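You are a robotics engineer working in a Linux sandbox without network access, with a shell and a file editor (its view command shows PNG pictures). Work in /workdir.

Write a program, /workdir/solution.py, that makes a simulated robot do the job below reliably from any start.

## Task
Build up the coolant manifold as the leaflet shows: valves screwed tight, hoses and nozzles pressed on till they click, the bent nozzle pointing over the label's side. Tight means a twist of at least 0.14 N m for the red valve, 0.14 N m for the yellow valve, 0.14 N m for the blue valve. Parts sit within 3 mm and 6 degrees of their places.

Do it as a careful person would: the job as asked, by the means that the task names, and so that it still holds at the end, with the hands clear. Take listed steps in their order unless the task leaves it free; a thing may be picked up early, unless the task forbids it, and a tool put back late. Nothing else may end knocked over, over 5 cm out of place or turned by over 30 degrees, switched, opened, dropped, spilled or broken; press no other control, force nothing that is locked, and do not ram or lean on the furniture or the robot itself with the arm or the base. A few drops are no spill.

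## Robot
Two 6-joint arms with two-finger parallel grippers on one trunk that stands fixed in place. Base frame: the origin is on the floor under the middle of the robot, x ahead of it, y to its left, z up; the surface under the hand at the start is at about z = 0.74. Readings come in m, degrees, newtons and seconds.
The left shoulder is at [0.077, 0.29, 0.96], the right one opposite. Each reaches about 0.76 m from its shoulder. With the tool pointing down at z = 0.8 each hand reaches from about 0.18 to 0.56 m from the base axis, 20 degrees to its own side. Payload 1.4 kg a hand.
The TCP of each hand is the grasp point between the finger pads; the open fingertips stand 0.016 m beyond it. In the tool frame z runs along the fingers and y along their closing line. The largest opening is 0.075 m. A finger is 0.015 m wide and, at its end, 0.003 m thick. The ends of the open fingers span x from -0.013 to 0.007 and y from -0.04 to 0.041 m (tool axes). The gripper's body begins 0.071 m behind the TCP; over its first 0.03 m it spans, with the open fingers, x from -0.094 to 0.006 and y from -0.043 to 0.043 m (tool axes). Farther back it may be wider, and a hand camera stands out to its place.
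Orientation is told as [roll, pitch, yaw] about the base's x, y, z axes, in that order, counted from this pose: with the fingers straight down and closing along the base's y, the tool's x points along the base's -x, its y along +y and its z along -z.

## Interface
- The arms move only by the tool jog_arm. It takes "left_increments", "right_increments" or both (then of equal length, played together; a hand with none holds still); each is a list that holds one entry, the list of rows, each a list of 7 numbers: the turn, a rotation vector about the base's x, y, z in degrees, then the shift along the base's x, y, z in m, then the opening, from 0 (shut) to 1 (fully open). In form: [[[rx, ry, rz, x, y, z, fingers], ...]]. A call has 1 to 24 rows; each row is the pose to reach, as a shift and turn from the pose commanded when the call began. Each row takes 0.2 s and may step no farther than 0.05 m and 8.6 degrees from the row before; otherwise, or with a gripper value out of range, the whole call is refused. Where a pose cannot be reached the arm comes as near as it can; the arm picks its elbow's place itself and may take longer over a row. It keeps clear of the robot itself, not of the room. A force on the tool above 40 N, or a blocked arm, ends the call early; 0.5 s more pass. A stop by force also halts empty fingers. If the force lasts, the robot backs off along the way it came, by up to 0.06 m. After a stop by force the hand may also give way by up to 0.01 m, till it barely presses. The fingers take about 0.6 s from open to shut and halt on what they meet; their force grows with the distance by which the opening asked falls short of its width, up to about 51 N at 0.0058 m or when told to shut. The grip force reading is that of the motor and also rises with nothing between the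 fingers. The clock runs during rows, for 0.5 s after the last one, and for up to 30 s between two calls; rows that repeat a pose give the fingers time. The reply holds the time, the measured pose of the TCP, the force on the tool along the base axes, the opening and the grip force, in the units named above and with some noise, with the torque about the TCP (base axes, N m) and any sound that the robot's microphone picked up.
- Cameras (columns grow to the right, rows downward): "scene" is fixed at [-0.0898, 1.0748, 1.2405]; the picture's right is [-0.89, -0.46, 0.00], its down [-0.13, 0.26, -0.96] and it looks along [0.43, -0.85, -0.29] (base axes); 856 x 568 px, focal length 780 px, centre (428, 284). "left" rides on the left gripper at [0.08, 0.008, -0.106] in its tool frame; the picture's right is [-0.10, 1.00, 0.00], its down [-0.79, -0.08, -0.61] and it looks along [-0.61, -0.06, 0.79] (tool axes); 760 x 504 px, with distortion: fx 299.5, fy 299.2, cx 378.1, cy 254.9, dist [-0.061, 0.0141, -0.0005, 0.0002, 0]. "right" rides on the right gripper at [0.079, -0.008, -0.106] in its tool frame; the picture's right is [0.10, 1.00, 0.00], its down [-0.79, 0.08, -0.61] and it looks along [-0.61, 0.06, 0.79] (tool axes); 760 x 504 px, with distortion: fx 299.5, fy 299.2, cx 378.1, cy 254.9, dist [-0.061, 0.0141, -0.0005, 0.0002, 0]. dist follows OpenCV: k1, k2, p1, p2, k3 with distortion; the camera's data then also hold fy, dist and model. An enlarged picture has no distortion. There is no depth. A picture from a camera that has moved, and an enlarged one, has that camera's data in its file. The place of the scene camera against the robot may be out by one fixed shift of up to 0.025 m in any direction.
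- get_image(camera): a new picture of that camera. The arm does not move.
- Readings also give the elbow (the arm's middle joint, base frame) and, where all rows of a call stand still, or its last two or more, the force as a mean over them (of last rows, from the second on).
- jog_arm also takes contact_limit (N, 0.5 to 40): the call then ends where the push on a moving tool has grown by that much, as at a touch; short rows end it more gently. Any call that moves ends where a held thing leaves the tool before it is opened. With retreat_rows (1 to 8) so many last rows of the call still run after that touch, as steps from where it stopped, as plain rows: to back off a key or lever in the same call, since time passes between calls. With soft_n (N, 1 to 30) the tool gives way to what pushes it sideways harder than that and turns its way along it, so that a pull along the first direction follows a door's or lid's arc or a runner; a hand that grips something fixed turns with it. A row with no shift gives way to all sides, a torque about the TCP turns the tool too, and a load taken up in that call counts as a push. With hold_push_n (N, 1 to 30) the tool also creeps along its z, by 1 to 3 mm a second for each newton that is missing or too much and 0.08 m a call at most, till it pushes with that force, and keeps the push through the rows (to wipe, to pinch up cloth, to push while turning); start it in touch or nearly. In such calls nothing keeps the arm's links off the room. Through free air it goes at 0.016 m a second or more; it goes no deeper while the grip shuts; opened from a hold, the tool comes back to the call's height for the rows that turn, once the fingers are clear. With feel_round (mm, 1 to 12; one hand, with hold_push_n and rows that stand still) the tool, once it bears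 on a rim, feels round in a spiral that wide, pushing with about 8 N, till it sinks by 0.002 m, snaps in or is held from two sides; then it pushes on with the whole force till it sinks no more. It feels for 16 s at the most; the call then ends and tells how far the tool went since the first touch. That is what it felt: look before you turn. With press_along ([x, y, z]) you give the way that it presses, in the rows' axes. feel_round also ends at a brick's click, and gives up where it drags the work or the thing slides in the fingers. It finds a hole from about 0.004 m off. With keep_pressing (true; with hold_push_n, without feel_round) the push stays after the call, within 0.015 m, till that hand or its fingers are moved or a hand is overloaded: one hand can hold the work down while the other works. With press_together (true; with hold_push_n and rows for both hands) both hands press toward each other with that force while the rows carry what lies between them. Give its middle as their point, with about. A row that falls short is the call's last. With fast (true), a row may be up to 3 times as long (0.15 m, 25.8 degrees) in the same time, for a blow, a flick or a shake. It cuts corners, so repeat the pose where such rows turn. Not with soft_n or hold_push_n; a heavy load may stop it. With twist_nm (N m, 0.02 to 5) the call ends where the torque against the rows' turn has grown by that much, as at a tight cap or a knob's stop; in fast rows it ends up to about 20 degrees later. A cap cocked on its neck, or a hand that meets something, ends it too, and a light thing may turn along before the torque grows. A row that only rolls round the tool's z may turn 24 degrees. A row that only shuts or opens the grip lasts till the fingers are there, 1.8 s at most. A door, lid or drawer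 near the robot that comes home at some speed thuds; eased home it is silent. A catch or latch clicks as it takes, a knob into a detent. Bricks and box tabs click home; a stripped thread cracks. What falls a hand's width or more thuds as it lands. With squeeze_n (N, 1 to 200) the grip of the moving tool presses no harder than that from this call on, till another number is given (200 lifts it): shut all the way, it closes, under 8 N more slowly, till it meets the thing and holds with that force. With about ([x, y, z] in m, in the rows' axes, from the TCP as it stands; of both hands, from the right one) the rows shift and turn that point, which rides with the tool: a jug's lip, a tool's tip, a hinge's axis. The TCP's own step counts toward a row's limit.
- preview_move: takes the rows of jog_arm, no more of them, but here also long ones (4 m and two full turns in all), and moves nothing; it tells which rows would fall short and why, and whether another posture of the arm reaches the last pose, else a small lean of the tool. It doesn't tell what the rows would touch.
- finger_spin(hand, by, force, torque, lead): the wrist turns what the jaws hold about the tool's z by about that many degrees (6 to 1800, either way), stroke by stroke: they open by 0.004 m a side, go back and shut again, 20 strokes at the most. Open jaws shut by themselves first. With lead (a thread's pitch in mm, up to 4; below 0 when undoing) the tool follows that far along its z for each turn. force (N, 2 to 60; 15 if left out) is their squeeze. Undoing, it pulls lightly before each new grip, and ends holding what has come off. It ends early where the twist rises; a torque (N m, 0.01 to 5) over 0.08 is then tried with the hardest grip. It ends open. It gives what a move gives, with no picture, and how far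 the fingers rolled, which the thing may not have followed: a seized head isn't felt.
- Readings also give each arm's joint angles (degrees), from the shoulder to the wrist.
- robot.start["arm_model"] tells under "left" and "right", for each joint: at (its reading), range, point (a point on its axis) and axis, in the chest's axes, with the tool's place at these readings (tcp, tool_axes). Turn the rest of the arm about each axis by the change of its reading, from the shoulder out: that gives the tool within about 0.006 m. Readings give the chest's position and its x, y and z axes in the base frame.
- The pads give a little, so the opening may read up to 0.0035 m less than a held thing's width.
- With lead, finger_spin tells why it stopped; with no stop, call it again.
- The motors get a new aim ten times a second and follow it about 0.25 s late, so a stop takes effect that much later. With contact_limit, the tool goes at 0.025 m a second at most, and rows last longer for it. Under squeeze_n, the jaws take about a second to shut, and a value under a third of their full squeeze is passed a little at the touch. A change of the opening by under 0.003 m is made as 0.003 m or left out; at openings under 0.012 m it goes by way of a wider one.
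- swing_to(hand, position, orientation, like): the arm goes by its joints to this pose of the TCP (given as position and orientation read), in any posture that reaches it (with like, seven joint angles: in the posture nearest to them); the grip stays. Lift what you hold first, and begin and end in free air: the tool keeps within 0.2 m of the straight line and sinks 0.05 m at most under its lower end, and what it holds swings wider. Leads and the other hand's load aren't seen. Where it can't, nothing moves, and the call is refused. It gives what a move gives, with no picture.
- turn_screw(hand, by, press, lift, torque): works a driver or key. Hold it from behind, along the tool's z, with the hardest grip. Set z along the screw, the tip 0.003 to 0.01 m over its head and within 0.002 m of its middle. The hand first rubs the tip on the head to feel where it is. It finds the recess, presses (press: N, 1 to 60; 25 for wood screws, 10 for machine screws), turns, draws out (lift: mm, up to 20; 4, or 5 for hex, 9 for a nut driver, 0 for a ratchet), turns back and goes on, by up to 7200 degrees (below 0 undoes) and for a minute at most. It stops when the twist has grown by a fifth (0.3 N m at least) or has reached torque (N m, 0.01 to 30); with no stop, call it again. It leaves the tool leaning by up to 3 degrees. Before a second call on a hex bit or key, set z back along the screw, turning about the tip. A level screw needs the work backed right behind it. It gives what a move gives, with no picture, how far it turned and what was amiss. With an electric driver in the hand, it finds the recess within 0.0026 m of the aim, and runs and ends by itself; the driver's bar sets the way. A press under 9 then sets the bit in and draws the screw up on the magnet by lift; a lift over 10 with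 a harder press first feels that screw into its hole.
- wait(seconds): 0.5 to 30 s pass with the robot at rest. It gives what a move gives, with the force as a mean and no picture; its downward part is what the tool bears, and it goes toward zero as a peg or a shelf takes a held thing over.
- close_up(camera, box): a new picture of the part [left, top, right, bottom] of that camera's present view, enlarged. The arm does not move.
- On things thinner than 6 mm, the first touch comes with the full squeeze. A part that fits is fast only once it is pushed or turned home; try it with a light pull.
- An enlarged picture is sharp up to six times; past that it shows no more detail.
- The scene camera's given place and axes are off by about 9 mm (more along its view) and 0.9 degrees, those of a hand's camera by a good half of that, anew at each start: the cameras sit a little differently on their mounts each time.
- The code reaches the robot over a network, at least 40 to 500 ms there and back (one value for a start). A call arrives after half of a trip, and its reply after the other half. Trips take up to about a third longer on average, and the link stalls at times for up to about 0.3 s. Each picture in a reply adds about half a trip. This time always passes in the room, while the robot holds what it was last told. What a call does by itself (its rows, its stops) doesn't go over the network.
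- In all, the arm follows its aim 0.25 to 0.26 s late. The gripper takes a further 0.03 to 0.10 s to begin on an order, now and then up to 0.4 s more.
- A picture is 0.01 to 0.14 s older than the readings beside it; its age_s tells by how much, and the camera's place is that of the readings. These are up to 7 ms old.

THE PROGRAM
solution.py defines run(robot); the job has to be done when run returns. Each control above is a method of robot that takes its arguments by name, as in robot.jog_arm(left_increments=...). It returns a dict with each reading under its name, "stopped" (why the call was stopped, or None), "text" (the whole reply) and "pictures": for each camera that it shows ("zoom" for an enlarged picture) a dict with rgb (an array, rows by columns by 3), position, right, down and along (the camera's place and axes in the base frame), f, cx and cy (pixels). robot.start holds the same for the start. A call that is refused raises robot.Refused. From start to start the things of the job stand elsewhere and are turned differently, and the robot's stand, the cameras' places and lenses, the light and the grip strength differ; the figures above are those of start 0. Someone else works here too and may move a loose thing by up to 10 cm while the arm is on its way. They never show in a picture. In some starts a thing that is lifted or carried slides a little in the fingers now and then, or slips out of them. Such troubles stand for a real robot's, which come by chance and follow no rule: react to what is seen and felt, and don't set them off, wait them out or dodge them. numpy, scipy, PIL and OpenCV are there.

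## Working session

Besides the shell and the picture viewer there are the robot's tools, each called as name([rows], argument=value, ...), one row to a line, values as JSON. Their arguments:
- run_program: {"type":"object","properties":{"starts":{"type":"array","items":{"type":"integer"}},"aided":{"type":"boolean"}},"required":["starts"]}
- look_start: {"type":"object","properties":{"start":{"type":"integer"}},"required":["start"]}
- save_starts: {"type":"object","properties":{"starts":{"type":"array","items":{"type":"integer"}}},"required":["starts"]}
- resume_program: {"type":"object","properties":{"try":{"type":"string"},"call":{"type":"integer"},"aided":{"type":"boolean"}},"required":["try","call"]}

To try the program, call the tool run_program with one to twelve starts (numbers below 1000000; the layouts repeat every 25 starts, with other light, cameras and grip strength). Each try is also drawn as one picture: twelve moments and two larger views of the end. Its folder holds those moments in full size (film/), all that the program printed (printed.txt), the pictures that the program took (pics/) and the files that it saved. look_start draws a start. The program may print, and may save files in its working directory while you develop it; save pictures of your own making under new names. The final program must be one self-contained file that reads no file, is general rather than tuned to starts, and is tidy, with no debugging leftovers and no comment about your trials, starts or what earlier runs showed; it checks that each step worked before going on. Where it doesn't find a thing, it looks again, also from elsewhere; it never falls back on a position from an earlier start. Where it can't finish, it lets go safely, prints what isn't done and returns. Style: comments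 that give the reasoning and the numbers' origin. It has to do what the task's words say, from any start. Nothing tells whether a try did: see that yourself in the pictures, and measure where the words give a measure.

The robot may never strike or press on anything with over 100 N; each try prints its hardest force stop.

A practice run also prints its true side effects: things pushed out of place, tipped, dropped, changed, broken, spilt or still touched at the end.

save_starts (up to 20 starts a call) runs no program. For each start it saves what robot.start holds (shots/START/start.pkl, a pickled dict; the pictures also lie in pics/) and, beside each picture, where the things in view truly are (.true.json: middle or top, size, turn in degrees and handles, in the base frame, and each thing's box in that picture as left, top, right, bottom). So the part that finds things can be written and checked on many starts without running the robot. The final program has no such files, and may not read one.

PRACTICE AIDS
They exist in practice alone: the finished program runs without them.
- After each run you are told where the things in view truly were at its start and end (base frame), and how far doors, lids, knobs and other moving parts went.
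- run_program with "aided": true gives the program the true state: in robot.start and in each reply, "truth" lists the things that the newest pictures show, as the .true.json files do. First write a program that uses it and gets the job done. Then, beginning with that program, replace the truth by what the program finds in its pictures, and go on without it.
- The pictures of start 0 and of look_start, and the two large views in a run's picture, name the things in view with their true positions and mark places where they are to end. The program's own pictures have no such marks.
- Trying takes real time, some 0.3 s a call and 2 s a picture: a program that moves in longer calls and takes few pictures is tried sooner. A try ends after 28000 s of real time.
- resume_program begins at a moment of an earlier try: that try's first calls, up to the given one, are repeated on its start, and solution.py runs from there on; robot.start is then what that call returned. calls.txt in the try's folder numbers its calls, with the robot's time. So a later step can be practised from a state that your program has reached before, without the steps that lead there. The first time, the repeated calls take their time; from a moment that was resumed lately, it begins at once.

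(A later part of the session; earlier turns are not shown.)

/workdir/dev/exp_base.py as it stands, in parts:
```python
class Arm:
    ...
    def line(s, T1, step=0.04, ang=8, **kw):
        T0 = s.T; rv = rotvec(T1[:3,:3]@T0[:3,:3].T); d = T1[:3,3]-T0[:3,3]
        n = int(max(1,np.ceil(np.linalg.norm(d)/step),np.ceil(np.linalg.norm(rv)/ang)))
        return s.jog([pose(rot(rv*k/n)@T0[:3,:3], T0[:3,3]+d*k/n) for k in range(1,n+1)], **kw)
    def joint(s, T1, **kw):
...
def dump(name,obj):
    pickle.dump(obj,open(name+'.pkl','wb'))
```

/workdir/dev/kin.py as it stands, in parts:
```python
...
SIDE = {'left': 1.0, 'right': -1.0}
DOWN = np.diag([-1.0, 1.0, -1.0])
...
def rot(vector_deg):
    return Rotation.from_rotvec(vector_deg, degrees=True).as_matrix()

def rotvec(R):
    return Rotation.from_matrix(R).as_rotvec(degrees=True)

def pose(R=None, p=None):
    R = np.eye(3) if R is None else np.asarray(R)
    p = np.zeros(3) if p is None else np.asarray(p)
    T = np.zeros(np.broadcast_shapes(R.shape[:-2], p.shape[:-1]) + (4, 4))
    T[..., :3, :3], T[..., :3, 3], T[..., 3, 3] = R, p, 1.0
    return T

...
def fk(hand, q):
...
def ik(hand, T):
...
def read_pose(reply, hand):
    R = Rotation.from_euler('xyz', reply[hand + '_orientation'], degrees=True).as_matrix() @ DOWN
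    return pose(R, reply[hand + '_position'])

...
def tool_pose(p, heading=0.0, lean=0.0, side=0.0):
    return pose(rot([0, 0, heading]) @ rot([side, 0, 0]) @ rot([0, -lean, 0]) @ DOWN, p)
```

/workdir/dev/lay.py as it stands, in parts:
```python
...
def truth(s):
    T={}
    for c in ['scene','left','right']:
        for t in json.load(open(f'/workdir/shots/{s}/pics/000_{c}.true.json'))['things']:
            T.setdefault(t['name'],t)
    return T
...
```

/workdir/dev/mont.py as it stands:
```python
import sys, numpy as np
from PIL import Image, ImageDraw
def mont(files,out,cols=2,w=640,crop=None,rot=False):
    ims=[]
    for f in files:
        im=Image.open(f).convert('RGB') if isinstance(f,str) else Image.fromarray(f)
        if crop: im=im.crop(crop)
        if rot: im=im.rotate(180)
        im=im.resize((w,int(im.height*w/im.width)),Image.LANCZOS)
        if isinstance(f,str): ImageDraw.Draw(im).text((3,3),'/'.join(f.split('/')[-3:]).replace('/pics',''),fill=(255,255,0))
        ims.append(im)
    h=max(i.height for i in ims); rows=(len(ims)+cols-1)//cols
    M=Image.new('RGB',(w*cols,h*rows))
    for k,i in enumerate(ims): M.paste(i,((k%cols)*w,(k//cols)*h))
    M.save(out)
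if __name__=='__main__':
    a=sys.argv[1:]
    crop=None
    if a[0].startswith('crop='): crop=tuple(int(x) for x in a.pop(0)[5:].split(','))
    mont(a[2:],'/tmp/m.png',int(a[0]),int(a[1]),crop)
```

```bash
cd /workdir; head -32 runs/005_start0/printed.txt | cut -c1-250; ls runs/005_start0 runs/005_start0/pics | grep -v json | tr '\n' ' '; cd runs/005_start0/pics; rm -f /tmp/m.png; python3 /workdir/dev/mont.py 3 506 $(ls *left.png | tail -9)
```

```text
time: 2.3
left_position: [0.3029, 0.139, 1.0128]
left_orientation: [-0.7, -0.5, -0.8]
left_force: [0.5, 0.3, 0.3]
left_torque: [-0.02, -0.02, 0.03]
left_finger_gap: 0.075
left_gripper_force: 0.1
left_joint angles: [29.2, 12.3, 0.0, 83.4, 83.5, 89.7, 28.4]
left_elbow: [0.126, 0.2631, 1.218]
right_position: [0.2859, -0.3471, 0.9989]
right_orientation: [0.2, 0.1, -1.6]
right_force: [1.7, 0.0, 0.6]
right_torque: [0.0, -0.02, -0.02]
right_finger_gap: 0.075
right_gripper_force: 0.1
right_joint angles: [-10.2, 0.6, 0.0, 99.7, 79.8, 89.9, -8.7]
right_elbow: [0.0831, -0.3041, 1.2239]
right joints allow a turn about the tool's z of: [140.0, -110.0]
chest position: [-0.0001, 0.0, 0.96]
chest axes: [[1.0, 0.0, 0.0], [0.0, 1.0, 0.0], [0.0, 0.0, 1.0]]
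dict_keys(['stopped', 'text', 'time', 'left_position', 'left_orientation', 'left_force', 'left_torque', 'left_finger_gap', 'left_gripper_force', 'left_joint angles', 'left_elbow', 'right_position', 'right_orientation', 'right_force', 'right_torque', 
[0.42, 0.1, 0.92] -20 0 [-28.  44.  57.  79.  -0.  -8.] (array([-9.8,  0.6,  2.6]), array([0.3, 1.2, 1.2])) 4.3 [-2.6, 1.4, -0.9] [-0.05, -0.01, 0.01] None 1.77
     (array([ 1.6, -1.7,  3.8]), array([-0.4, -0.5, -0.6])) [-2.9, 1.7, -0.5] [-0.01 -0.05  0.18 -0.11  0.08 -0.01]
     (array([ 2.2, -1.4,  3.4]), array([-0.4, -0.6, -0.7])) [-0.9, 0.9, 0.0] [ 0.04 -0.04 -0.02 -0.03 -0.01 -0.06]
[0.45, 0.1, 0.88] 0 0 [-25.  51.  54.  75.  -0. -25.] (array([-3. ,  5.5, -1.9]), array([ 0.3,  1. , -2.1])) 8.8 [-3.1, 2.3, -0.4] [-0.08, 0.09, -0.03] None 1.51
     (array([ 1.7, -0.1,  0.3]), array([-0.2, -0.3,  1. ])) [-2.7, 1.1, -0.7] [-0.03  0.09 -0.07  0.04  0.05 -0.03]
     (array([ 4.7, -2.8,  0.8]), array([-0.5, -0.8,  1.2])) [-2.8, 1.4, -0.3] [-0.02  0.04  0.05  0.05 -0.   -0.03]
skip [-23.5796978   75.36833674  13.76       109.31934983   7.86366488
 -22.30074831] -21.31934983297961
[0.46, 0.1, 0.88] -45 0 [-28.  55.  46.  79.  -0.  17.] (array([ 2.4, -2.4, -1.7]), array([-0.9, -1.4,  2.5])) 14.2 [-4.5, 2.3, -1.1] [-0.02, -0.01, 0.02] None 1.23
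     (array([ 2.5,  0.3, -0.1]), array([-0.3, -0.3, -1.2])) [-2.1, 0.8, -0.6] [-0.01 -0.02 -0.01  0.01 -0.02 -0.01]
     (array([0.1, 1.2, 0.4]), array([ 0.3,  0.1, -1.6])) [-2.6, 0.9, 0.2] [-0.03  0.07 -0.   -0.02 -0.01 -0.03]
runs/005_start0: calls.txt film film.png log.pkl pics printed.txt solution.py  runs/005_start0/pics: 000_left.png 000_right.png 000_scene.png 006_left.png 011_left.png 016_left.png 021_left.png 026_left.png 031_left.png 036_left.png 041_left.png 
```

View /tmp/m.png

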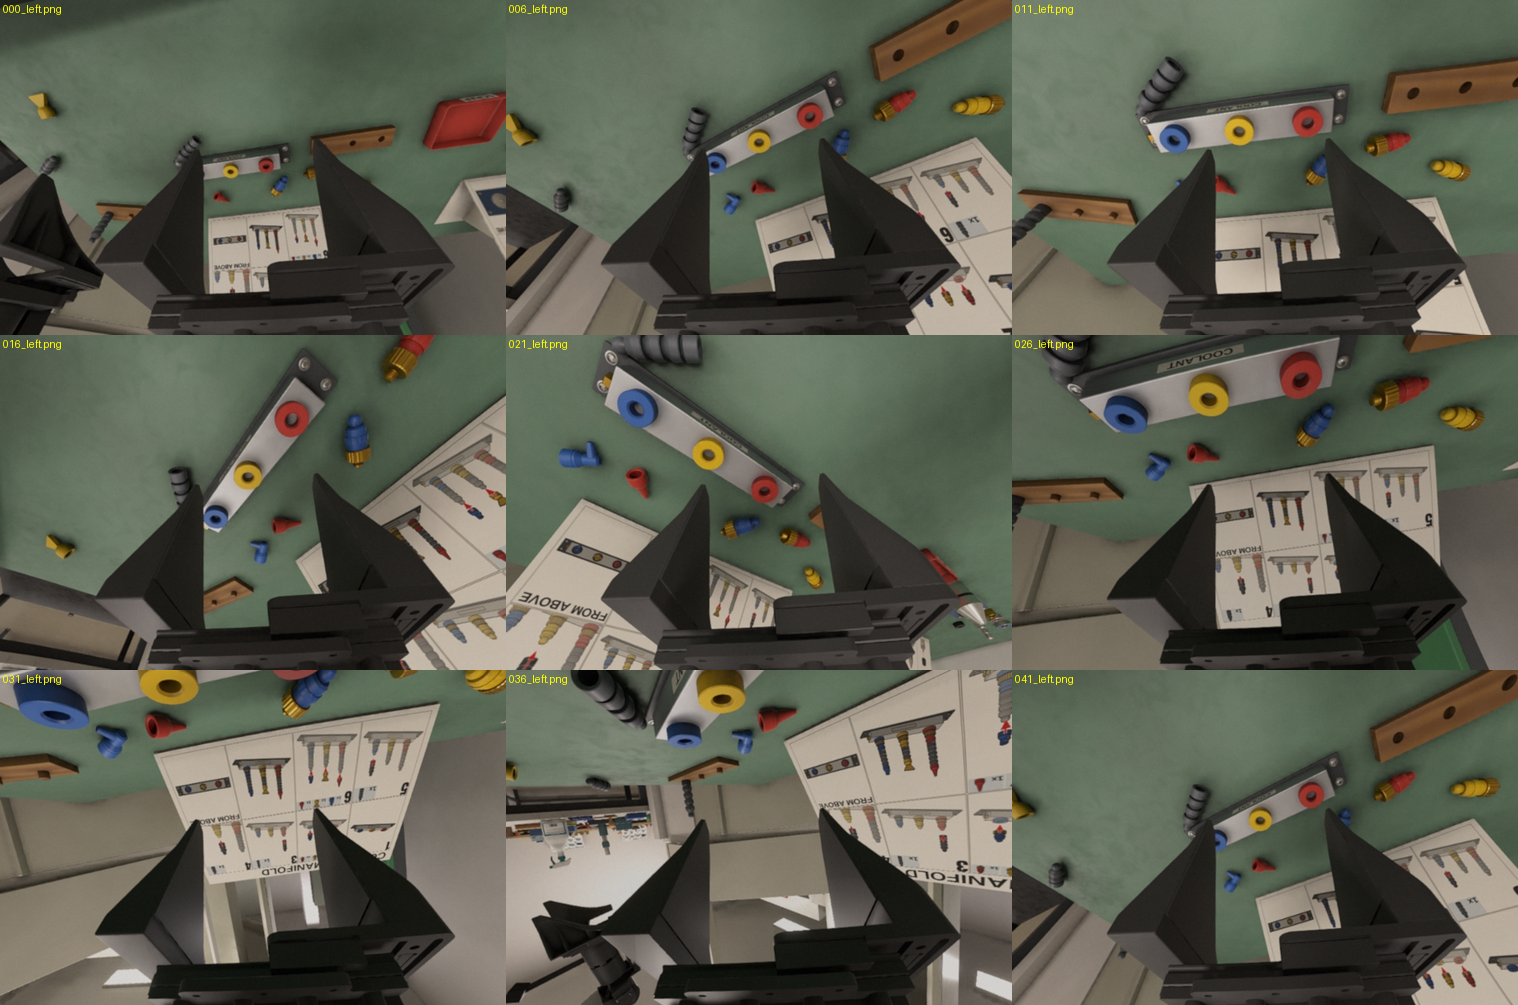

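```bash
cd /workdir; cat > dev/e2.py <<'EOF'
def run(robot):
    log=[]
    for hand,p,hd,ln in [('left',[0.48,0.15,0.92],-10,60),('right',[0.40,-0.2,0.85],0,0)]:
        A=Arm(robot,hand); A.r=robot.wait(seconds=0.5)
        T=tool_pose(p,hd,ln); A.joint(T); A.line(T)
        q0=ik(hand,A.T)[0]; cur=[fk(hand,q0)[0]]
        def go(qs,tag):
            T0=cur[0]; P=fk(hand,np.array(qs))[0]
            rows=[[*map(float,rotvec(T[:3,:3]@T0[:3,:3].T)), *map(float,T[:3,3]-T0[:3,3]), 1.0] for T in P]
            A.r=robot.jog_arm(**{hand+'_increments':[rows]}); cur[0]=P[-1]
            log.append((hand,tag,np.array(qs[-1])-q0,ik(hand,A.T)[0]-q0,A.r[hand+'_force'],A.r['time']))
        sc=np.array([.3,.3,.3,1,1,1])
        for k in list(range(0,5))+list(range(3,-5,-1))+list(range(-3,1)):
            go([q0+sc*k],'step')
        for rep in range(2):
          for s in (1,-1):
            go([q0+s*sc*4]*2,'away'); go([q0],'back'); go([q0],'stay')
            go([q0+s*sc*4]*2,'away'); go([q0+sc*a*-s for a in (3,-2.5,2,-1.5,1,-.5,0)] if rep==0 else [q0+sc*a*-s for a in (2,2,-1.6,-1.6,1.3,1.3,-1,-1,.7,.7,-.4,-.4,0)],'dither')
    dump('log',log)
EOF
cat dev/kin.py dev/exp_base.py dev/e2.py > solution.py
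```

```text
(no output)
```

run_program(starts=[0])

```text
start 0: the program crashed; ended at 31 s after 25 calls; force stops 0; side effects: none; picture: runs/006_start0/film.png
truly, at the start (base frame, m): red valve middle [0.535, 0.257, 0.753], turned -179.0 degrees; long jointed hose middle [0.586, -0.301, 0.798], turned -105.0 degrees; jet nozzle middle [0.587, 0.022, 0.748], turned -7.0 degrees; yellow valve middle [0.597, 0.369, 0.753], turned -52.0 degrees; short jointed hose middle [0.407, -0.34, 0.751], turned -60.0 degrees; fan nozzle middle [0.288, -0.251, 0.749], turned -90.0 degrees; blue valve middle [0.565, 0.169, 0.753], turned 63.0 degrees; medium jointed hose middle [0.43, -0.017, 0.751], turned -55.0 degrees; bent nozzle middle [0.586, -0.052, 0.749], turned 165.0 degrees; valve block middle [0.47, 0.33, 0.748], turned -90.0 degrees; hose board middle [0.602, -0.243, 0.751], turned -105.0 degrees
truly, at the end (base frame, m): red valve middle [0.535, 0.257, 0.753], turned -179.0 degrees; long jointed hose middle [0.586, -0.301, 0.798], turned -105.0 degrees; jet nozzle middle [0.587, 0.022, 0.748], turned -7.0 degrees; yellow valve middle [0.597, 0.369, 0.753], turned -52.0 degrees; short jointed hose middle [0.407, -0.34, 0.751], turned -60.0 degrees; fan nozzle middle [0.288, -0.251, 0.749], turned -90.0 degrees; blue valve middle [0.565, 0.169, 0.753], turned 63.0 degrees; medium jointed hose middle [0.43, -0.017, 0.751], turned -55.0 degrees; bent nozzle middle [0.586, -0.052, 0.749], turned 165.0 degrees; valve block middle [0.47, 0.33, 0.748], turned -90.0 degrees; leaflet middle [0.76, 0.168, 0.873], turned -91.0 degrees; hose board middle [0.602, -0.243, 0.751], turned -105.0 degrees; scrap tray middle [0.46, 0.56, 0.754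], turned -90.0 degrees
Traceback (most recent call last):
  File "solution.py", line 132, in run
    go([q0+s*sc*4]*2,'away'); go([q0+sc*a*-s for a in (3,-2.5,2,-1.5,1,-.5,0)] if rep==0 else [q0+sc*a*-s for a in (2,2,-1.6,-1.6,1.3,1.3,-1,-1,.7,.7,-.4,-.4,0)],'dither')
                              ~~^^^^^^^^^^^^^^^^^^^^^^^^^^^^^^^^^^^^^^^^^^^^^^^^^^^^^^^^^^^^^^^^^^^^^^^^^^^^^^^^^^^^^^^^^^^^^^^^^^^^^^^^^^^^^^^^^^^^^^^^^^^^^^^^^^^^^^^^^^^
  File "solution.py", line 124, in go
    A.r=robot.jog_arm(**{hand+'_increments':[rows]}); cur[0]=P[-1]
        ~~~~~~~~~~~~~^^^^^^^^^^^^^^^^^^^^^^^^^^^^^^^
Refused: row 1 steps farther than a row can; nothing moved
```

```bash
cd /workdir; python3 - <<'EOF'
import pickle,numpy as np,glob
np.set_printoptions(precision=2,suppress=True,linewidth=200)
for h,t,c,m,f,tm in pickle.load(open(sorted(glob.glob('runs/*/log.pkl'))[-1],'rb')): 
    if t!='away': print(h[0],t,'%.0f'%c[5],' '.join('%5.2f'%x for x in m-c),f)
EOF
```

```text
Traceback (most recent call last):
  File "<stdin>", line 3, in <module>
ValueError: not enough values to unpack (expected 6, got 2)
```

```bash
cd /workdir; sed -i 's/go(\[q0+s\*sc\*4\]\*2,.away.); go(\[q0+sc\*a\*-s for a in (3,-2.5,2,-1.5,1,-.5,0)\]/go([q0+s*sc*4]*2,"away"); go([q0+sc*a*-s for a in (0,2.4,-2,1.6,-1.2,.8,-.4,0)]/; s/for a in (2,2,-1.6/for a in (0,2,2,-1.6/' dev/e2.py; cat dev/kin.py dev/exp_base.py dev/e2.py > solution.py
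```

```text
(no output)
```

run_program(starts=[0])

```text
start 0: the program crashed; ended at 31 s after 25 calls; force stops 0; side effects: none; picture: runs/007_start0/film.png
truly, at the start (base frame, m): red valve middle [0.535, 0.257, 0.753], turned -179.0 degrees; long jointed hose middle [0.586, -0.301, 0.798], turned -105.0 degrees; jet nozzle middle [0.587, 0.022, 0.748], turned -7.0 degrees; yellow valve middle [0.597, 0.369, 0.753], turned -52.0 degrees; short jointed hose middle [0.407, -0.34, 0.751], turned -60.0 degrees; fan nozzle middle [0.288, -0.251, 0.749], turned -90.0 degrees; blue valve middle [0.565, 0.169, 0.753], turned 63.0 degrees; medium jointed hose middle [0.43, -0.017, 0.751], turned -55.0 degrees; bent nozzle middle [0.586, -0.052, 0.749], turned 165.0 degrees; valve block middle [0.47, 0.33, 0.748], turned -90.0 degrees; hose board middle [0.602, -0.243, 0.751], turned -105.0 degrees
truly, at the end (base frame, m): red valve middle [0.535, 0.257, 0.753], turned -179.0 degrees; long jointed hose middle [0.586, -0.301, 0.798], turned -105.0 degrees; jet nozzle middle [0.587, 0.022, 0.748], turned -7.0 degrees; yellow valve middle [0.597, 0.369, 0.753], turned -52.0 degrees; short jointed hose middle [0.407, -0.34, 0.751], turned -60.0 degrees; fan nozzle middle [0.288, -0.251, 0.749], turned -90.0 degrees; blue valve middle [0.565, 0.169, 0.753], turned 63.0 degrees; medium jointed hose middle [0.43, -0.017, 0.751], turned -55.0 degrees; bent nozzle middle [0.586, -0.052, 0.749], turned 165.0 degrees; valve block middle [0.47, 0.33, 0.748], turned -90.0 degrees; leaflet middle [0.76, 0.168, 0.873], turned -91.0 degrees; hose board middle [0.602, -0.243, 0.751], turned -105.0 degrees; scrap tray middle [0.46, 0.56, 0.754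], turned -90.0 degrees
Traceback (most recent call last):
  File "solution.py", line 132, in run
    go([q0+s*sc*4]*2,"away"); go([q0+sc*a*-s for a in (0,2.4,-2,1.6,-1.2,.8,-.4,0)] if rep==0 else [q0+sc*a*-s for a in (0,2,2,-1.6,-1.6,1.3,1.3,-1,-1,.7,.7,-.4,-.4,0)],'dither')
                              ~~^^^^^^^^^^^^^^^^^^^^^^^^^^^^^^^^^^^^^^^^^^^^^^^^^^^^^^^^^^^^^^^^^^^^^^^^^^^^^^^^^^^^^^^^^^^^^^^^^^^^^^^^^^^^^^^^^^^^^^^^^^^^^^^^^^^^^^^^^^^^^^^^^^
  File "solution.py", line 124, in go
    A.r=robot.jog_arm(**{hand+'_increments':[rows]}); cur[0]=P[-1]
        ~~~~~~~~~~~~~^^^^^^^^^^^^^^^^^^^^^^^^^^^^^^^
Refused: row 3 steps farther than a row can; nothing moved
```

```bash
cd /workdir; python3 - <<'EOF'
import pickle,numpy as np,glob
np.set_printoptions(precision=2,suppress=True,linewidth=200)
for h,t,c,m,f,tm in pickle.load(open(sorted(glob.glob('runs/*/log.pkl'))[-1],'rb')): 
    if t!='away': print(h[0],t,'%.0f'%c[5],' '.join('%5.2f'%x for x in m-c))
EOF
```

```text
Traceback (most recent call last):
  File "<stdin>", line 3, in <module>
ValueError: not enough values to unpack (expected 6, got 2)
```

```bash
cd /workdir; sed -i 's/sc=np.array(\[.3,.3,.3,1,1,1\])/sc=np.array([.3,.3,.3,-1,1,1])/' dev/e2.py; cat dev/kin.py dev/exp_base.py dev/e2.py > solution.py
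```

```text
(no output)
```

run_program(starts=[0])

```text
start 0: the program ran to its end; ended at 114 s after 80 calls; force stops 0; side effects: none; picture: runs/008_start0/film.png
truly, at the start (base frame, m): red valve middle [0.535, 0.257, 0.753], turned -179.0 degrees; long jointed hose middle [0.586, -0.301, 0.798], turned -105.0 degrees; jet nozzle middle [0.587, 0.022, 0.748], turned -7.0 degrees; yellow valve middle [0.597, 0.369, 0.753], turned -52.0 degrees; short jointed hose middle [0.407, -0.34, 0.751], turned -60.0 degrees; fan nozzle middle [0.288, -0.251, 0.749], turned -90.0 degrees; blue valve middle [0.565, 0.169, 0.753], turned 63.0 degrees; medium jointed hose middle [0.43, -0.017, 0.751], turned -55.0 degrees; bent nozzle middle [0.586, -0.052, 0.749], turned 165.0 degrees; valve block middle [0.47, 0.33, 0.748], turned -90.0 degrees; hose board middle [0.602, -0.243, 0.751], turned -105.0 degrees
truly, at the end (base frame, m): red valve middle [0.535, 0.257, 0.753], turned -179.0 degrees; long jointed hose middle [0.586, -0.301, 0.798], turned -105.0 degrees; jet nozzle middle [0.587, 0.022, 0.748], turned -7.0 degrees; yellow valve middle [0.597, 0.369, 0.753], turned -52.0 degrees; short jointed hose middle [0.407, -0.34, 0.751], turned -60.0 degrees; fan nozzle middle [0.288, -0.251, 0.749], turned -90.0 degrees; blue valve middle [0.565, 0.169, 0.753], turned 63.0 degrees; medium jointed hose middle [0.43, -0.017, 0.751], turned -55.0 degrees; bent nozzle middle [0.586, -0.052, 0.749], turned 165.0 degrees; hose board middle [0.602, -0.243, 0.751], turned -105.0 degrees; valve block middle [0.47, 0.33, 0.748], turned -90.0 degrees; leaflet middle [0.76, 0.168, 0.873], turned -91.0 degrees; scrap tray middle [0.46,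 0.56, 0.754], turned -90.0 degrees
```

```bash
cd /workdir; python3 - <<'EOF'
import pickle,numpy as np,glob
np.set_printoptions(precision=2,suppress=True,linewidth=200)
for h,t,c,m,f,tm in pickle.load(open(sorted(glob.glob('runs/*/log.pkl'))[-1],'rb')): 
    if t!='away': print(h[0],t,'%.0f'%c[5],' '.join('%5.2f'%x for x in m-c))
EOF
```

```text
l step 0  0.02  0.06  0.05 -0.52 -0.05  0.18
l step 1 -0.08 -0.28 -0.28  0.14 -0.98  0.04
l step 2 -0.04 -0.55 -0.29 -0.24 -1.87 -0.15
l step 3 -0.07 -0.91 -0.26 -0.22 -2.41  0.11
l step 4 -0.03 -1.18 -0.31 -0.11 -2.37 -0.05
l step 3  0.19 -0.88  0.10 -1.12 -1.36  1.00
l step 2  0.26 -0.56  0.42 -2.14 -0.66  1.85
l step 1  0.51 -0.30  0.73 -3.13  0.02  1.82
l step 0  0.63 -0.10  0.98 -2.86  0.07  1.94
l step -1  0.66  0.24  1.18 -2.86  0.02  2.13
l step -2  0.53  0.07  1.55 -3.30 -0.27  2.14
l step -3  0.44  0.11  1.86 -3.28 -0.33  1.93
l step -4  0.50  0.21  1.89 -2.82 -0.41  2.11
l step -3  0.28 -0.12  1.62 -1.72 -1.33  1.12
l step -2  0.06 -0.45  1.30 -0.69 -2.31  0.40
l step -1 -0.08 -0.69  0.98 -0.46 -2.56  0.07
l step 0 -0.12 -0.98  0.71 -0.28 -2.65  0.32
l back 0  0.74 -1.01  1.20 -3.42  0.35  2.34
l stay 0  0.67 -1.02  1.09 -2.95 -0.12  1.92
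l dither 0  0.30 -1.03  1.19 -2.34 -0.80  1.22
l back 0 -0.06 -1.05  0.77 -0.25 -2.67 -0.16
l stay 0 -0.06 -1.02  0.70 -0.44 -2.46  0.17
l dither 0  0.13 -1.10  0.71 -1.38 -1.90  0.94
l back 0  0.69 -1.08  1.18 -3.42  0.34  2.17
l stay 0  0.67 -1.10  1.09 -2.87 -0.07  1.71
l dither 0  0.13 -1.05  1.11 -1.77 -1.50  0.97
l back 0 -0.26 -1.08  0.85  0.05 -2.92 -0.27
l stay 0 -0.13 -1.15  0.90 -0.53 -2.34  0.23
l dither 0  0.21 -1.18  0.75 -1.59 -1.43  0.98
r step 0 -0.04  0.02 -0.02 -0.22 -0.05 -0.24
r step 1 -0.24  0.04 -0.15  0.00 -0.56 -1.14
r step 2 -0.38 -0.01 -0.17 -0.10 -0.59 -2.09
r step 3 -0.53 -0.08  0.05 -0.19 -0.54 -2.24
r step 4 -0.80  0.22 -0.09  0.08 -0.46 -2.19
r step 3 -0.53  0.50  0.22 -1.00  0.57 -1.22
r step 2 -0.38  0.70  0.56 -1.91  1.35 -0.37
r step 1 -0.22  0.95  0.87 -2.60  1.92 -0.12
r step 0 -0.09  1.22  1.13 -2.56  2.01 -0.29
r step -1  0.22  1.46  1.38 -2.43  2.23 -0.28
r step -2  0.30  1.68  1.73 -2.41  2.20 -0.30
r step -3  0.33  1.88  2.03 -2.99  2.24 -0.27
r step -4  0.35  2.11  2.11 -2.82  2.40 -0.25
r step -3  0.04  1.92  1.64 -1.68  1.28 -1.26
r step -2 -0.14  1.62  1.41 -0.81  0.49 -2.15
r step -1 -0.41  1.33  1.15 -0.37 -0.44 -2.51
r step 0 -0.48  1.18  0.68  0.10 -0.45 -2.38
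r back 0 -0.26  1.20  0.96 -2.82  2.24  0.14
r stay 0 -0.26  1.19  1.02 -2.51  2.03 -0.25
r dither 0 -0.16  1.24  0.97 -1.71  1.21 -0.95
r back 0 -0.50  1.23  0.73 -0.05 -0.73 -2.60
r stay 0 -0.49  1.18  0.80 -0.42 -0.46 -2.19
r dither 0 -0.48  1.24  0.67 -1.11  0.31 -1.58
r back 0 -0.05  1.21  0.99 -2.84  2.33  0.05
r stay 0 -0.02  1.21  1.04 -2.63  2.15 -0.32
r dither 0 -0.14  1.18  1.23 -1.28  0.85 -1.34
r back 0 -0.54  1.25  1.05  0.14 -0.64 -2.54
r stay 0 -0.55  1.19  1.08 -0.33 -0.55 -2.25
r dither 0 -0.45  1.16  0.94 -1.50  0.77 -1.35
```

```bash
cd /workdir; cat > dev/arm0.py <<'EOF'
BAND = np.array([0.4, 0.7, 0.8, 1.25, 1.2, 1.0])
def rows_between(T0, poses):
    return np.concatenate([rotvec(poses[:, :3, :3] @ T0[:3, :3].T), poses[:, :3, 3] - T0[:3, 3]], 1)
def subdivide(hand, qs, step, turn):
    out=[qs[0]]
    for a,b in zip(qs[:-1],qs[1:]):
        for n in range(1,400):
            Q=a+np.linspace(0,1,n+1)[:,None]*(b-a); P=fk(hand,Q)[0]
            if np.linalg.norm(np.diff(P[:,:3,3],axis=0),axis=1).max()<step and np.linalg.norm(rotvec(P[1:,:3,:3]@np.swapaxes(P[:-1,:3,:3],1,2)),axis=1).max()<turn: break
        out+=list(Q[1:])
    return np.array(out)
class Rig:
    def __init__(s, robot):
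        s.robot=robot; s.r=robot.start; s.arms={h:Arm(s,h) for h in SIDE}
    def call(s,name,**kw):
        r=getattr(s.robot,name)(**kw)
        if 'time' in r: s.r=r
        return r
class Arm:
    def __init__(s, rig, hand):
        s.rig, s.hand = rig, hand
        s.open = 1.0; s.lag=np.zeros(6); s.band=BAND.copy()
    @property
    def T(s): return read_pose(s.rig.r, s.hand)
    @property
    def q(s): return ik(s.hand,s.T)[0]
    @property
    def force(s): return np.array(s.rig.r[s.hand+'_force'])
    @property
    def gap(s): return s.rig.r[s.hand+'_finger_gap']
    def follow(s, qs, step=0.045, turn=8.2, dead=0.06, hold=0, **kw):
        q0=s.q; lag=s.lag.copy(); cs=[q0+lag]; at=q0.copy()
        for q in qs:
            go=np.abs(q-at)>dead
            lag=np.where(go,np.sign(q-at)*s.band,lag); at=np.where(go,q,at); cs.append(at+lag)
        cs=subdivide(s.hand,cs,step,turn)
        cs=np.vstack([cs]+[cs[-1:]]*hold)
        P=fk(s.hand,cs)[0]
        for k in range(0,len(P)-1,24):
            rows=[[*map(float,r),float(s.open)] for r in rows_between(P[k],P[k+1:k+25])]
            r=s.rig.call('jog_arm',**{s.hand+'_increments':[rows]},**kw)
            if r['stopped']: s.lag=np.zeros(6); return r
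        moved=s.q-q0; left=cs[-1]-s.q; way=np.sign(lag)
        turned=(np.abs(at-q0)>dead)&(np.abs(at-q0)<4)&(way*s.lag<-0.5*s.band)
        s.band=np.where(turned,np.clip(s.band+0.35*way*(at-s.q),0.5*BAND,1.8*BAND),s.band)
        s.lag=np.where(np.abs(at-q0)>dead,way*s.band,s.lag)
        return r
    def joint(s,T,**kw):
        q,m=ik(s.hand,T); assert m>-1,(q,m)
        return s.follow([q],**kw)
    def line(s,T1,step=0.03,turn=6,**kw):
        T0=s.T; rv=rotvec(T1[:3,:3]@T0[:3,:3].T); d=T1[:3,3]-T0[:3,3]
        n=int(max(1,np.ceil(np.linalg.norm(d)/step),np.ceil(np.linalg.norm(rv)/turn)))
        k=np.arange(1,n+1)[:,None]/n
        return s.follow(ik(s.hand,pose(rot(rv*k)@T0[:3,:3],T0[:3,3]+d*k))[0],**kw)
    def grip(s,gap,rows=1,**kw):
        s.open=min(1,gap/0.075)
        return s.rig.call('jog_arm',**{s.hand+'_increments':[[[0,0,0,0,0,0,float(s.open)]]*rows]},**kw)
    def err(s,T1):
        return np.round((s.T[:3,3]-T1[:3,3])*1000,1), np.round(rotvec(s.T[:3,:3]@T1[:3,:3].T),1)
    def shot(s,box=None):
        p=s.rig.call('get_image',camera=s.hand)['pictures'][s.hand] if box is None else s.rig.call('close_up',camera=s.hand,box=[int(b) for b in box])['pictures']['zoom']
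        p['T']=s.T; p['hand']=s.hand; p['gap']=s.gap; p['q']=s.q; p['lag']=s.lag.copy()
        return p
def dump(name,obj):
    pickle.dump(obj,open(name+'.pkl','wb'))
def proj(p,P):
    R=np.array([p['right'],p['down'],p['along']]); q=(P-np.array(p['position']))@R.T
    x=q[...,0]/q[...,2]; y=q[...,1]/q[...,2]
    if 'dist' in p:
        k1,k2,p1,p2,k3=p['dist']; r2=x*x+y*y; s=1+k1*r2+k2*r2*r2
        x,y=x*s+2*p1*x*y+p2*(r2+2*x*x), y*s+p1*(r2+2*y*y)+2*p2*x*y
    return np.stack([p['f']*x+p['cx'],p.get('fy',p['f'])*y+p['cy']],-1)
def boxat(uv,w):
    h=w*504/760
    x=np.clip(uv[0],w/2,760-w/2); y=np.clip(uv[1],h/2,504-h/2)
    return [x-w/2,y-h/2,x+w/2,y+h/2]
EOF
cat > dev/e3.py <<'EOF'
def run(robot):
    rig=Rig(robot); L=rig.arms['left']; R=rig.arms['right']; log={}; out=[]
    # gripper from the side / front, seen by the other hand
    L.joint(tool_pose([0.33,0.2,1.0],-90,45)); 
    for name,T in [('side',tool_pose([0.33,-0.08,1.02],0,0)),('front',tool_pose([0.33,-0.08,1.02],-90,0)),('obl',tool_pose([0.33,-0.08,1.02],-45,0))]:
        R.joint(T); R.line(T)
        log[name]=(L.shot(),L.shot([230,130,560,350]),R.T)
    R.grip(0.02); log['shut']=(L.shot([230,130,560,350]),R.T); log['shutR']=R.shot()
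    R.joint(tool_pose([0.33,-0.08,1.02],-90,0)); log['shutfront']=(L.shot([230,130,560,350]),R.T); R.grip(0.075)
    R.joint(tool_pose([0.28,-0.35,1.0]))
    rng=np.random.default_rng(0)
    T=tool_pose([0.48,0.15,0.93],-10,60); L.joint(T)
    for k in range(10):
        T=pose(rot(rng.normal(0,1.5,3))@T[:3,:3],T[:3,3]+rng.normal(0,0.003,3))
        e=[]
        for i in range(3):
            L.line(T); a,b=L.err(T); e.append((round(float(np.linalg.norm(a)),1),round(float(np.linalg.norm(b)),1)))
        out.append(str(e)+str(np.round(L.band,2)))
    open('out.txt','w').write('\n'.join(out))
    dump('log',log)
EOF
cat dev/kin.py dev/arm0.py dev/e3.py > solution.py
```

```text
(no output)
```

run_program(starts=[1])

```text
start 1: the program crashed; ended at 3 s after 1 calls; force stops 0; side effects: none; picture: runs/009_start1/film.png
truly, at the start (base frame, m): red valve middle [0.38, -0.048, 0.753], turned -149.0 degrees; long jointed hose middle [0.586, -0.424, 0.798], turned -97.0 degrees; jet nozzle middle [0.378, -0.147, 0.748], turned 92.0 degrees; yellow valve middle [0.616, 0.014, 0.753], turned 125.0 degrees; short jointed hose middle [0.555, -0.273, 0.755], turned -130.0 degrees; fan nozzle middle [0.39, -0.329, 0.749], turned -64.0 degrees; blue valve middle [0.437, 0.022, 0.753], turned -101.0 degrees; medium jointed hose middle [0.604, -0.204, 0.751], turned 153.0 degrees; bent nozzle middle [0.681, -0.457, 0.749], turned 130.0 degrees; scrap tray middle [0.51, 0.41, 0.754], turned -90.0 degrees; cone head middle [0.49, 0.57, 0.784], turned -90.0 degrees; valve block middle [0.52, 0.18, 0.748], turned -90.0 degrees; hose board middle [0.593, -0.365, 0.751], turned -97.0 degrees; rusty bearing middle [0.59, 0.58, 0.746], turned -90.0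 degrees
truly, at the end (base frame, m): red valve middle [0.38, -0.048, 0.753], turned -149.0 degrees; long jointed hose middle [0.586, -0.424, 0.798], turned -97.0 degrees; jet nozzle middle [0.378, -0.147, 0.748], turned 92.0 degrees; yellow valve middle [0.616, 0.014, 0.753], turned 125.0 degrees; short jointed hose middle [0.555, -0.273, 0.755], turned -130.0 degrees; fan nozzle middle [0.39, -0.329, 0.749], turned -64.0 degrees; blue valve middle [0.437, 0.022, 0.753], turned -101.0 degrees; medium jointed hose middle [0.604, -0.204, 0.751], turned 153.0 degrees; bent nozzle middle [0.681, -0.457, 0.749], turned 130.0 degrees; valve block middle [0.52, 0.18, 0.748], turned -90.0 degrees; scrap tray middle [0.51, 0.41, 0.754], turned -90.0 degrees; hose board middle [0.593, -0.365, 0.751], turned -97.0 degrees
Traceback (most recent call last):
  File "solution.py", line 168, in run
    R.joint(T); R.line(T)
    ~~~~~~~^^^
  File "solution.py", line 134, in joint
    q,m=ik(s.hand,T); assert m>-1,(q,m)
                             ^^^^
AssertionError: (array([35.01650557, 26.96818398, 61.85446438, 91.17735163, -0.        ,
       35.01650557]), np.float64(-3.177351632843468))
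```

```bash
cd /workdir; D=$(ls -d runs/* | tail -1); cat $D/out.txt; rm -f /tmp/m.png; cd $D/pics;  python3 /workdir/dev/mont.py 3 506 $(ls *.png | tail -9)
```

```text
cat: runs/009_start1/out.txt: No such file or directory
```

View /tmp/m.png

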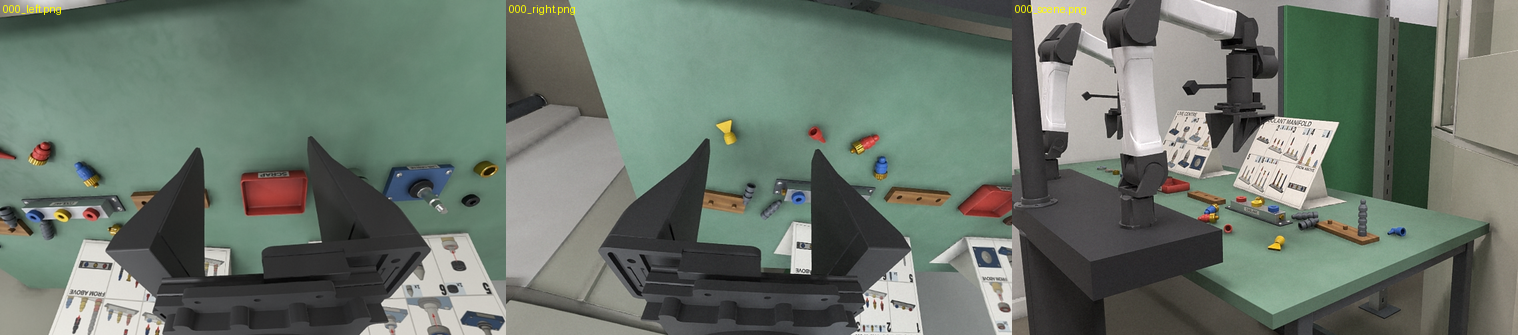

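```bash
cd /workdir; cat > dev/mock.py <<'EOF'
import sys,pickle,copy,runpy,os,numpy as np
sys.path.insert(0,'/workdir/dev')
from kin import *
class Mock:
    class Refused(Exception): pass
    def __init__(s,n):
        s.start=pickle.load(open(f'/workdir/shots/{n}/start.pkl','rb')); s.r={k:v for k,v in s.start.items() if k!='pictures'}
        s.start['truth']=__import__('lay').truth(n); s.start['truth']=list(s.start['truth'].values())
    def jog_arm(s,**kw):
        r=dict(s.r)
        for h in SIDE:
            if h+'_increments' in kw:
                rows=np.array(kw[h+'_increments'][0]); assert len(rows)<=24
                prev=np.zeros(7)
                for x in rows:
                    assert np.linalg.norm(x[3:6]-prev[3:6])<=0.05 and np.linalg.norm(rotvec(rot(x[:3])@rot(prev[:3]).T))<=8.6; prev=x
                T=read_pose(r,h); R=rot(x[:3])@T[:3,:3]
                r[h+'_position']=list(T[:3,3]+x[3:6]); r[h+'_orientation']=list(Rotation.from_matrix(R@DOWN).as_euler('xyz',degrees=True)); r[h+'_finger_gap']=x[6]*0.075
        s.r=r; return r
    def wait(s,**kw): return s.r
    def get_image(s,camera): return {'pictures':{camera:dict(s.start['pictures'][camera])}}
    def close_up(s,camera,box): return {'pictures':{'zoom':dict(s.start['pictures'][camera])}}
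if __name__=='__main__':
    os.makedirs('/tmp/mock',exist_ok=True); os.chdir('/tmp/mock')
    runpy.run_path('/workdir/solution.py')['run'](Mock(int(sys.argv[1]))); print('mock ok')
EOF
sed -i 's/1\.02\]/0.97]/g; s/\[0.33,0.2,1.0\],-90,45/[0.33,0.18,0.97],-90,50/' dev/e3.py; cat dev/kin.py dev/arm0.py dev/e3.py > solution.py; python3 dev/mock.py 1 2>&1 | tail -3
```

```text
                             ^^^^
AssertionError: (array([ 33.09839376,  10.97359197,  94.80257377,  74.22383426,
        -0.        , 123.09839376]), np.float64(-5.098393761832426))
```

```bash
cd /workdir; sed -i 's/0.97\],-90,0)/0.97],90,0)/g; s/0.97\],-45,0)/0.97],45,0)/' dev/e3.py; sed -i 's/\[0.33,-0.08,0.97\]/[0.33,-0.05,0.95]/g' dev/e3.py; cat dev/kin.py dev/arm0.py dev/e3.py > solution.py; python3 dev/mock.py 1 2>&1 | tail -3
```

```text
mock ok
```

run_program(starts=[1])

```text
start 1: the program ran to its end; ended at 48 s after 51 calls; force stops 0; side effects: none; picture: runs/010_start1/film.png
truly, at the start (base frame, m): red valve middle [0.38, -0.048, 0.753], turned -149.0 degrees; long jointed hose middle [0.586, -0.424, 0.798], turned -97.0 degrees; jet nozzle middle [0.378, -0.147, 0.748], turned 92.0 degrees; yellow valve middle [0.616, 0.014, 0.753], turned 125.0 degrees; short jointed hose middle [0.555, -0.273, 0.755], turned -130.0 degrees; fan nozzle middle [0.39, -0.329, 0.749], turned -64.0 degrees; blue valve middle [0.437, 0.022, 0.753], turned -101.0 degrees; medium jointed hose middle [0.604, -0.204, 0.751], turned 153.0 degrees; bent nozzle middle [0.681, -0.457, 0.749], turned 130.0 degrees; scrap tray middle [0.51, 0.41, 0.754], turned -90.0 degrees; cone head middle [0.49, 0.57, 0.784], turned -90.0 degrees; valve block middle [0.52, 0.18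, 0.748], turned -90.0 degrees; hose board middle [0.593, -0.365, 0.751], turned -97.0 degrees; rusty bearing middle [0.59, 0.58, 0.746], turned -90.0 degrees
truly, at the end (base frame, m): red valve middle [0.38, -0.048, 0.753], turned -149.0 degrees; long jointed hose middle [0.586, -0.424, 0.798], turned -97.0 degrees; jet nozzle middle [0.378, -0.147, 0.748], turned 92.0 degrees; yellow valve middle [0.616, 0.014, 0.753], turned 125.0 degrees; short jointed hose middle [0.555, -0.273, 0.755], turned -130.0 degrees; fan nozzle middle [0.39, -0.329, 0.749], turned -64.0 degrees; blue valve middle [0.437, 0.022, 0.753], turned -101.0 degrees; medium jointed hose middle [0.604, -0.204, 0.751], turned 153.0 degrees; bent nozzle middle [0.681, -0.457, 0.749], turned 130.0 degrees; valve block middle [0.52, 0.18, 0.748], turned -90.0 degrees; leaflet middle [0.781, 0.067, 0.873], turned -97.0 degrees; scrap tray middle [0.51, 0.41, 0.754], turned -90.0 degrees; hose board middle [0.593, -0.365, 0.751], turned -97.0 degrees
```

```bash
cd /workdir; D=$(ls -d runs/* | tail -1); rm -f /tmp/m.png; cat $D/out.txt && cd $D/pics &&  python3 /workdir/dev/mont.py 2 700 $(ls *zoom.png | head -4)
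```

```text
[(2.3, 1.6), (1.8, 0.5), (0.5, 0.4)][0.4  0.73 0.8  1.48 1.26 1.02]
[(6.9, 0.4), (0.8, 0.5), (1.3, 0.8)][0.33 0.73 0.95 1.66 1.25 0.8 ]
[(2.8, 1.1), (2.4, 1.1), (1.1, 0.4)][0.28 0.75 1.04 1.77 1.25 0.72]
[(10.7, 1.7), (4.6, 1.1), (2.5, 0.8)][0.2  0.75 1.04 1.86 1.08 0.74]
[(1.7, 0.4), (2.9, 0.6), (2.6, 0.5)][0.29 0.81 1.1  1.78 1.07 0.88]
[(3.5, 0.2), (2.5, 0.6), (2.1, 0.4)][0.42 0.81 1.16 1.89 1.06 0.8 ]
[(3.5, 0.4), (5.4, 0.9), (2.0, 0.1)][0.36 1.02 1.   1.88 1.1  0.79]
[(2.5, 0.5), (5.6, 1.2), (2.4, 0.5)][0.25 1.1  1.07 1.8  1.1  0.88]
[(2.9, 0.5), (2.1, 0.7), (1.4, 0.4)][0.26 1.08 1.1  1.79 1.22 0.8 ]
[(4.4, 0.7), (3.2, 0.5), (2.6, 0.4)][0.26 1.03 1.1  1.72 1.14 0.76]
```

View /tmp/m.png

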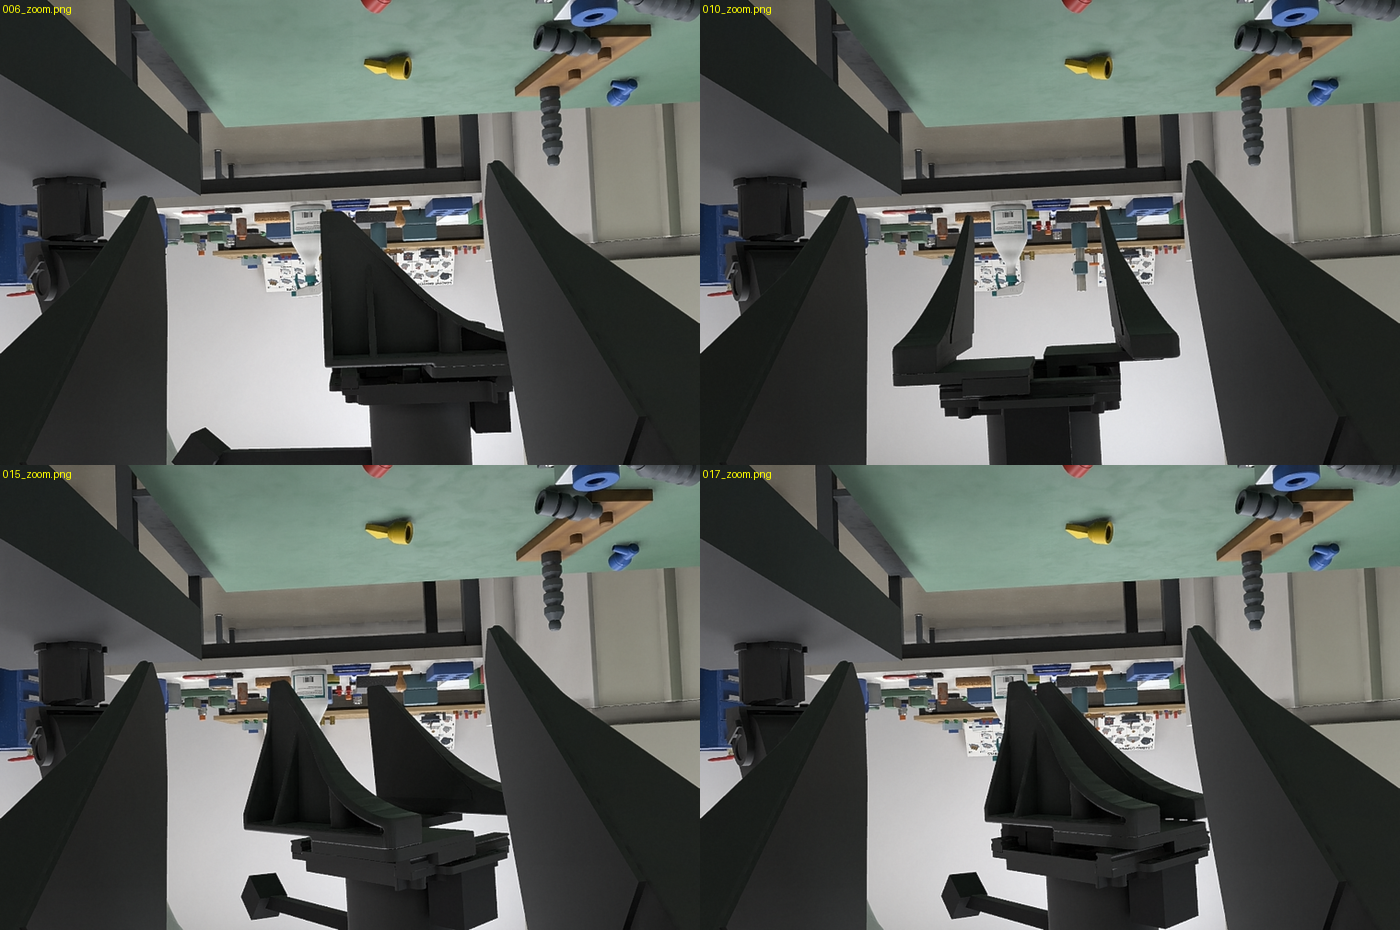

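```bash
cd /workdir; cat > dev/e4.py <<'EOF'
def run(robot):
    rig=Rig(robot); log=[]
    rng=np.random.default_rng(0)
    for hand,p,hd,ln in [('left',[0.48,0.15,0.92],-10,65),('right',[0.40,-0.2,0.85],50,0)]:
        A=rig.arms[hand]; T=tool_pose(p,hd,ln); A.joint(T)
        c=A.q+A.lag; lag=A.lag.copy()
        for k in range(48):
            mode=k%4
            q=A.q; e=rng.normal(0,1,6)*[.3,.3,.4,.8,.8,.8]
            new=np.sign(e)*BAND
            d=e+new-lag
            if mode==0: path=[d*.5,d]
            elif mode==1: path=[d*x for x in np.linspace(0,1,7)[1:]]
            elif mode==2: path=[d*x for x in np.linspace(0,1,7)[1:]]+[d]*4
            else: path=[(new-lag)*.4,(new-lag)*.8]+[(new-lag)*.8+(d-(new-lag)*.8)*x for x in (.3,.55,.75,.9,1,1)]
            P=fk(hand,c+np.array([0*d]+path))[0]
            rig.call('jog_arm',**{hand+'_increments':[[[*map(float,r),1.0] for r in rows_between(P[0],P[1:])]]})
            c=c+d; lag=new
            log.append((hand,mode,e,d,c.copy(),q,A.q))
    dump('log',log)
EOF
cat dev/kin.py dev/arm0.py dev/e4.py > solution.py; python3 dev/mock.py 1 2>&1 | tail -3
```

```text
mock ok
```

run_program(starts=[0])

```text
start 0: the program ran to its end; ended at 222 s after 98 calls; force stops 0; side effects: none; picture: runs/011_start0/film.png
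truly, at the start (base frame, m): red valve middle [0.535, 0.257, 0.753], turned -179.0 degrees; long jointed hose middle [0.586, -0.301, 0.798], turned -105.0 degrees; jet nozzle middle [0.587, 0.022, 0.748], turned -7.0 degrees; yellow valve middle [0.597, 0.369, 0.753], turned -52.0 degrees; short jointed hose middle [0.407, -0.34, 0.751], turned -60.0 degrees; fan nozzle middle [0.288, -0.251, 0.749], turned -90.0 degrees; blue valve middle [0.565, 0.169, 0.753], turned 63.0 degrees; medium jointed hose middle [0.43, -0.017, 0.751], turned -55.0 degrees; bent nozzle middle [0.586, -0.052, 0.749], turned 165.0 degrees; valve block middle [0.47, 0.33, 0.748], turned -90.0 degrees; hose board middle [0.602, -0.243, 0.751], turned -105.0 degrees
truly, at the end (base frame, m): red valve middle [0.535, 0.257, 0.753], turned -179.0 degrees; long jointed hose middle [0.586, -0.301, 0.798], turned -105.0 degrees; jet nozzle middle [0.587, 0.022, 0.748], turned -7.0 degrees; yellow valve middle [0.597, 0.369, 0.753], turned -52.0 degrees; short jointed hose middle [0.407, -0.34, 0.751], turned -60.0 degrees; fan nozzle middle [0.288, -0.251, 0.749], turned -90.0 degrees; blue valve middle [0.565, 0.169, 0.753], turned 63.0 degrees; medium jointed hose middle [0.43, -0.017, 0.751], turned -55.0 degrees; bent nozzle middle [0.586, -0.052, 0.749], turned 165.0 degrees; hose board middle [0.602, -0.243, 0.751], turned -105.0 degrees; valve block middle [0.47, 0.33, 0.748], turned -90.0 degrees; leaflet middle [0.76, 0.168, 0.873], turned -91.0 degrees; scrap tray middle [0.46, 0.56, 0.754], turned -90.0 degrees
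```

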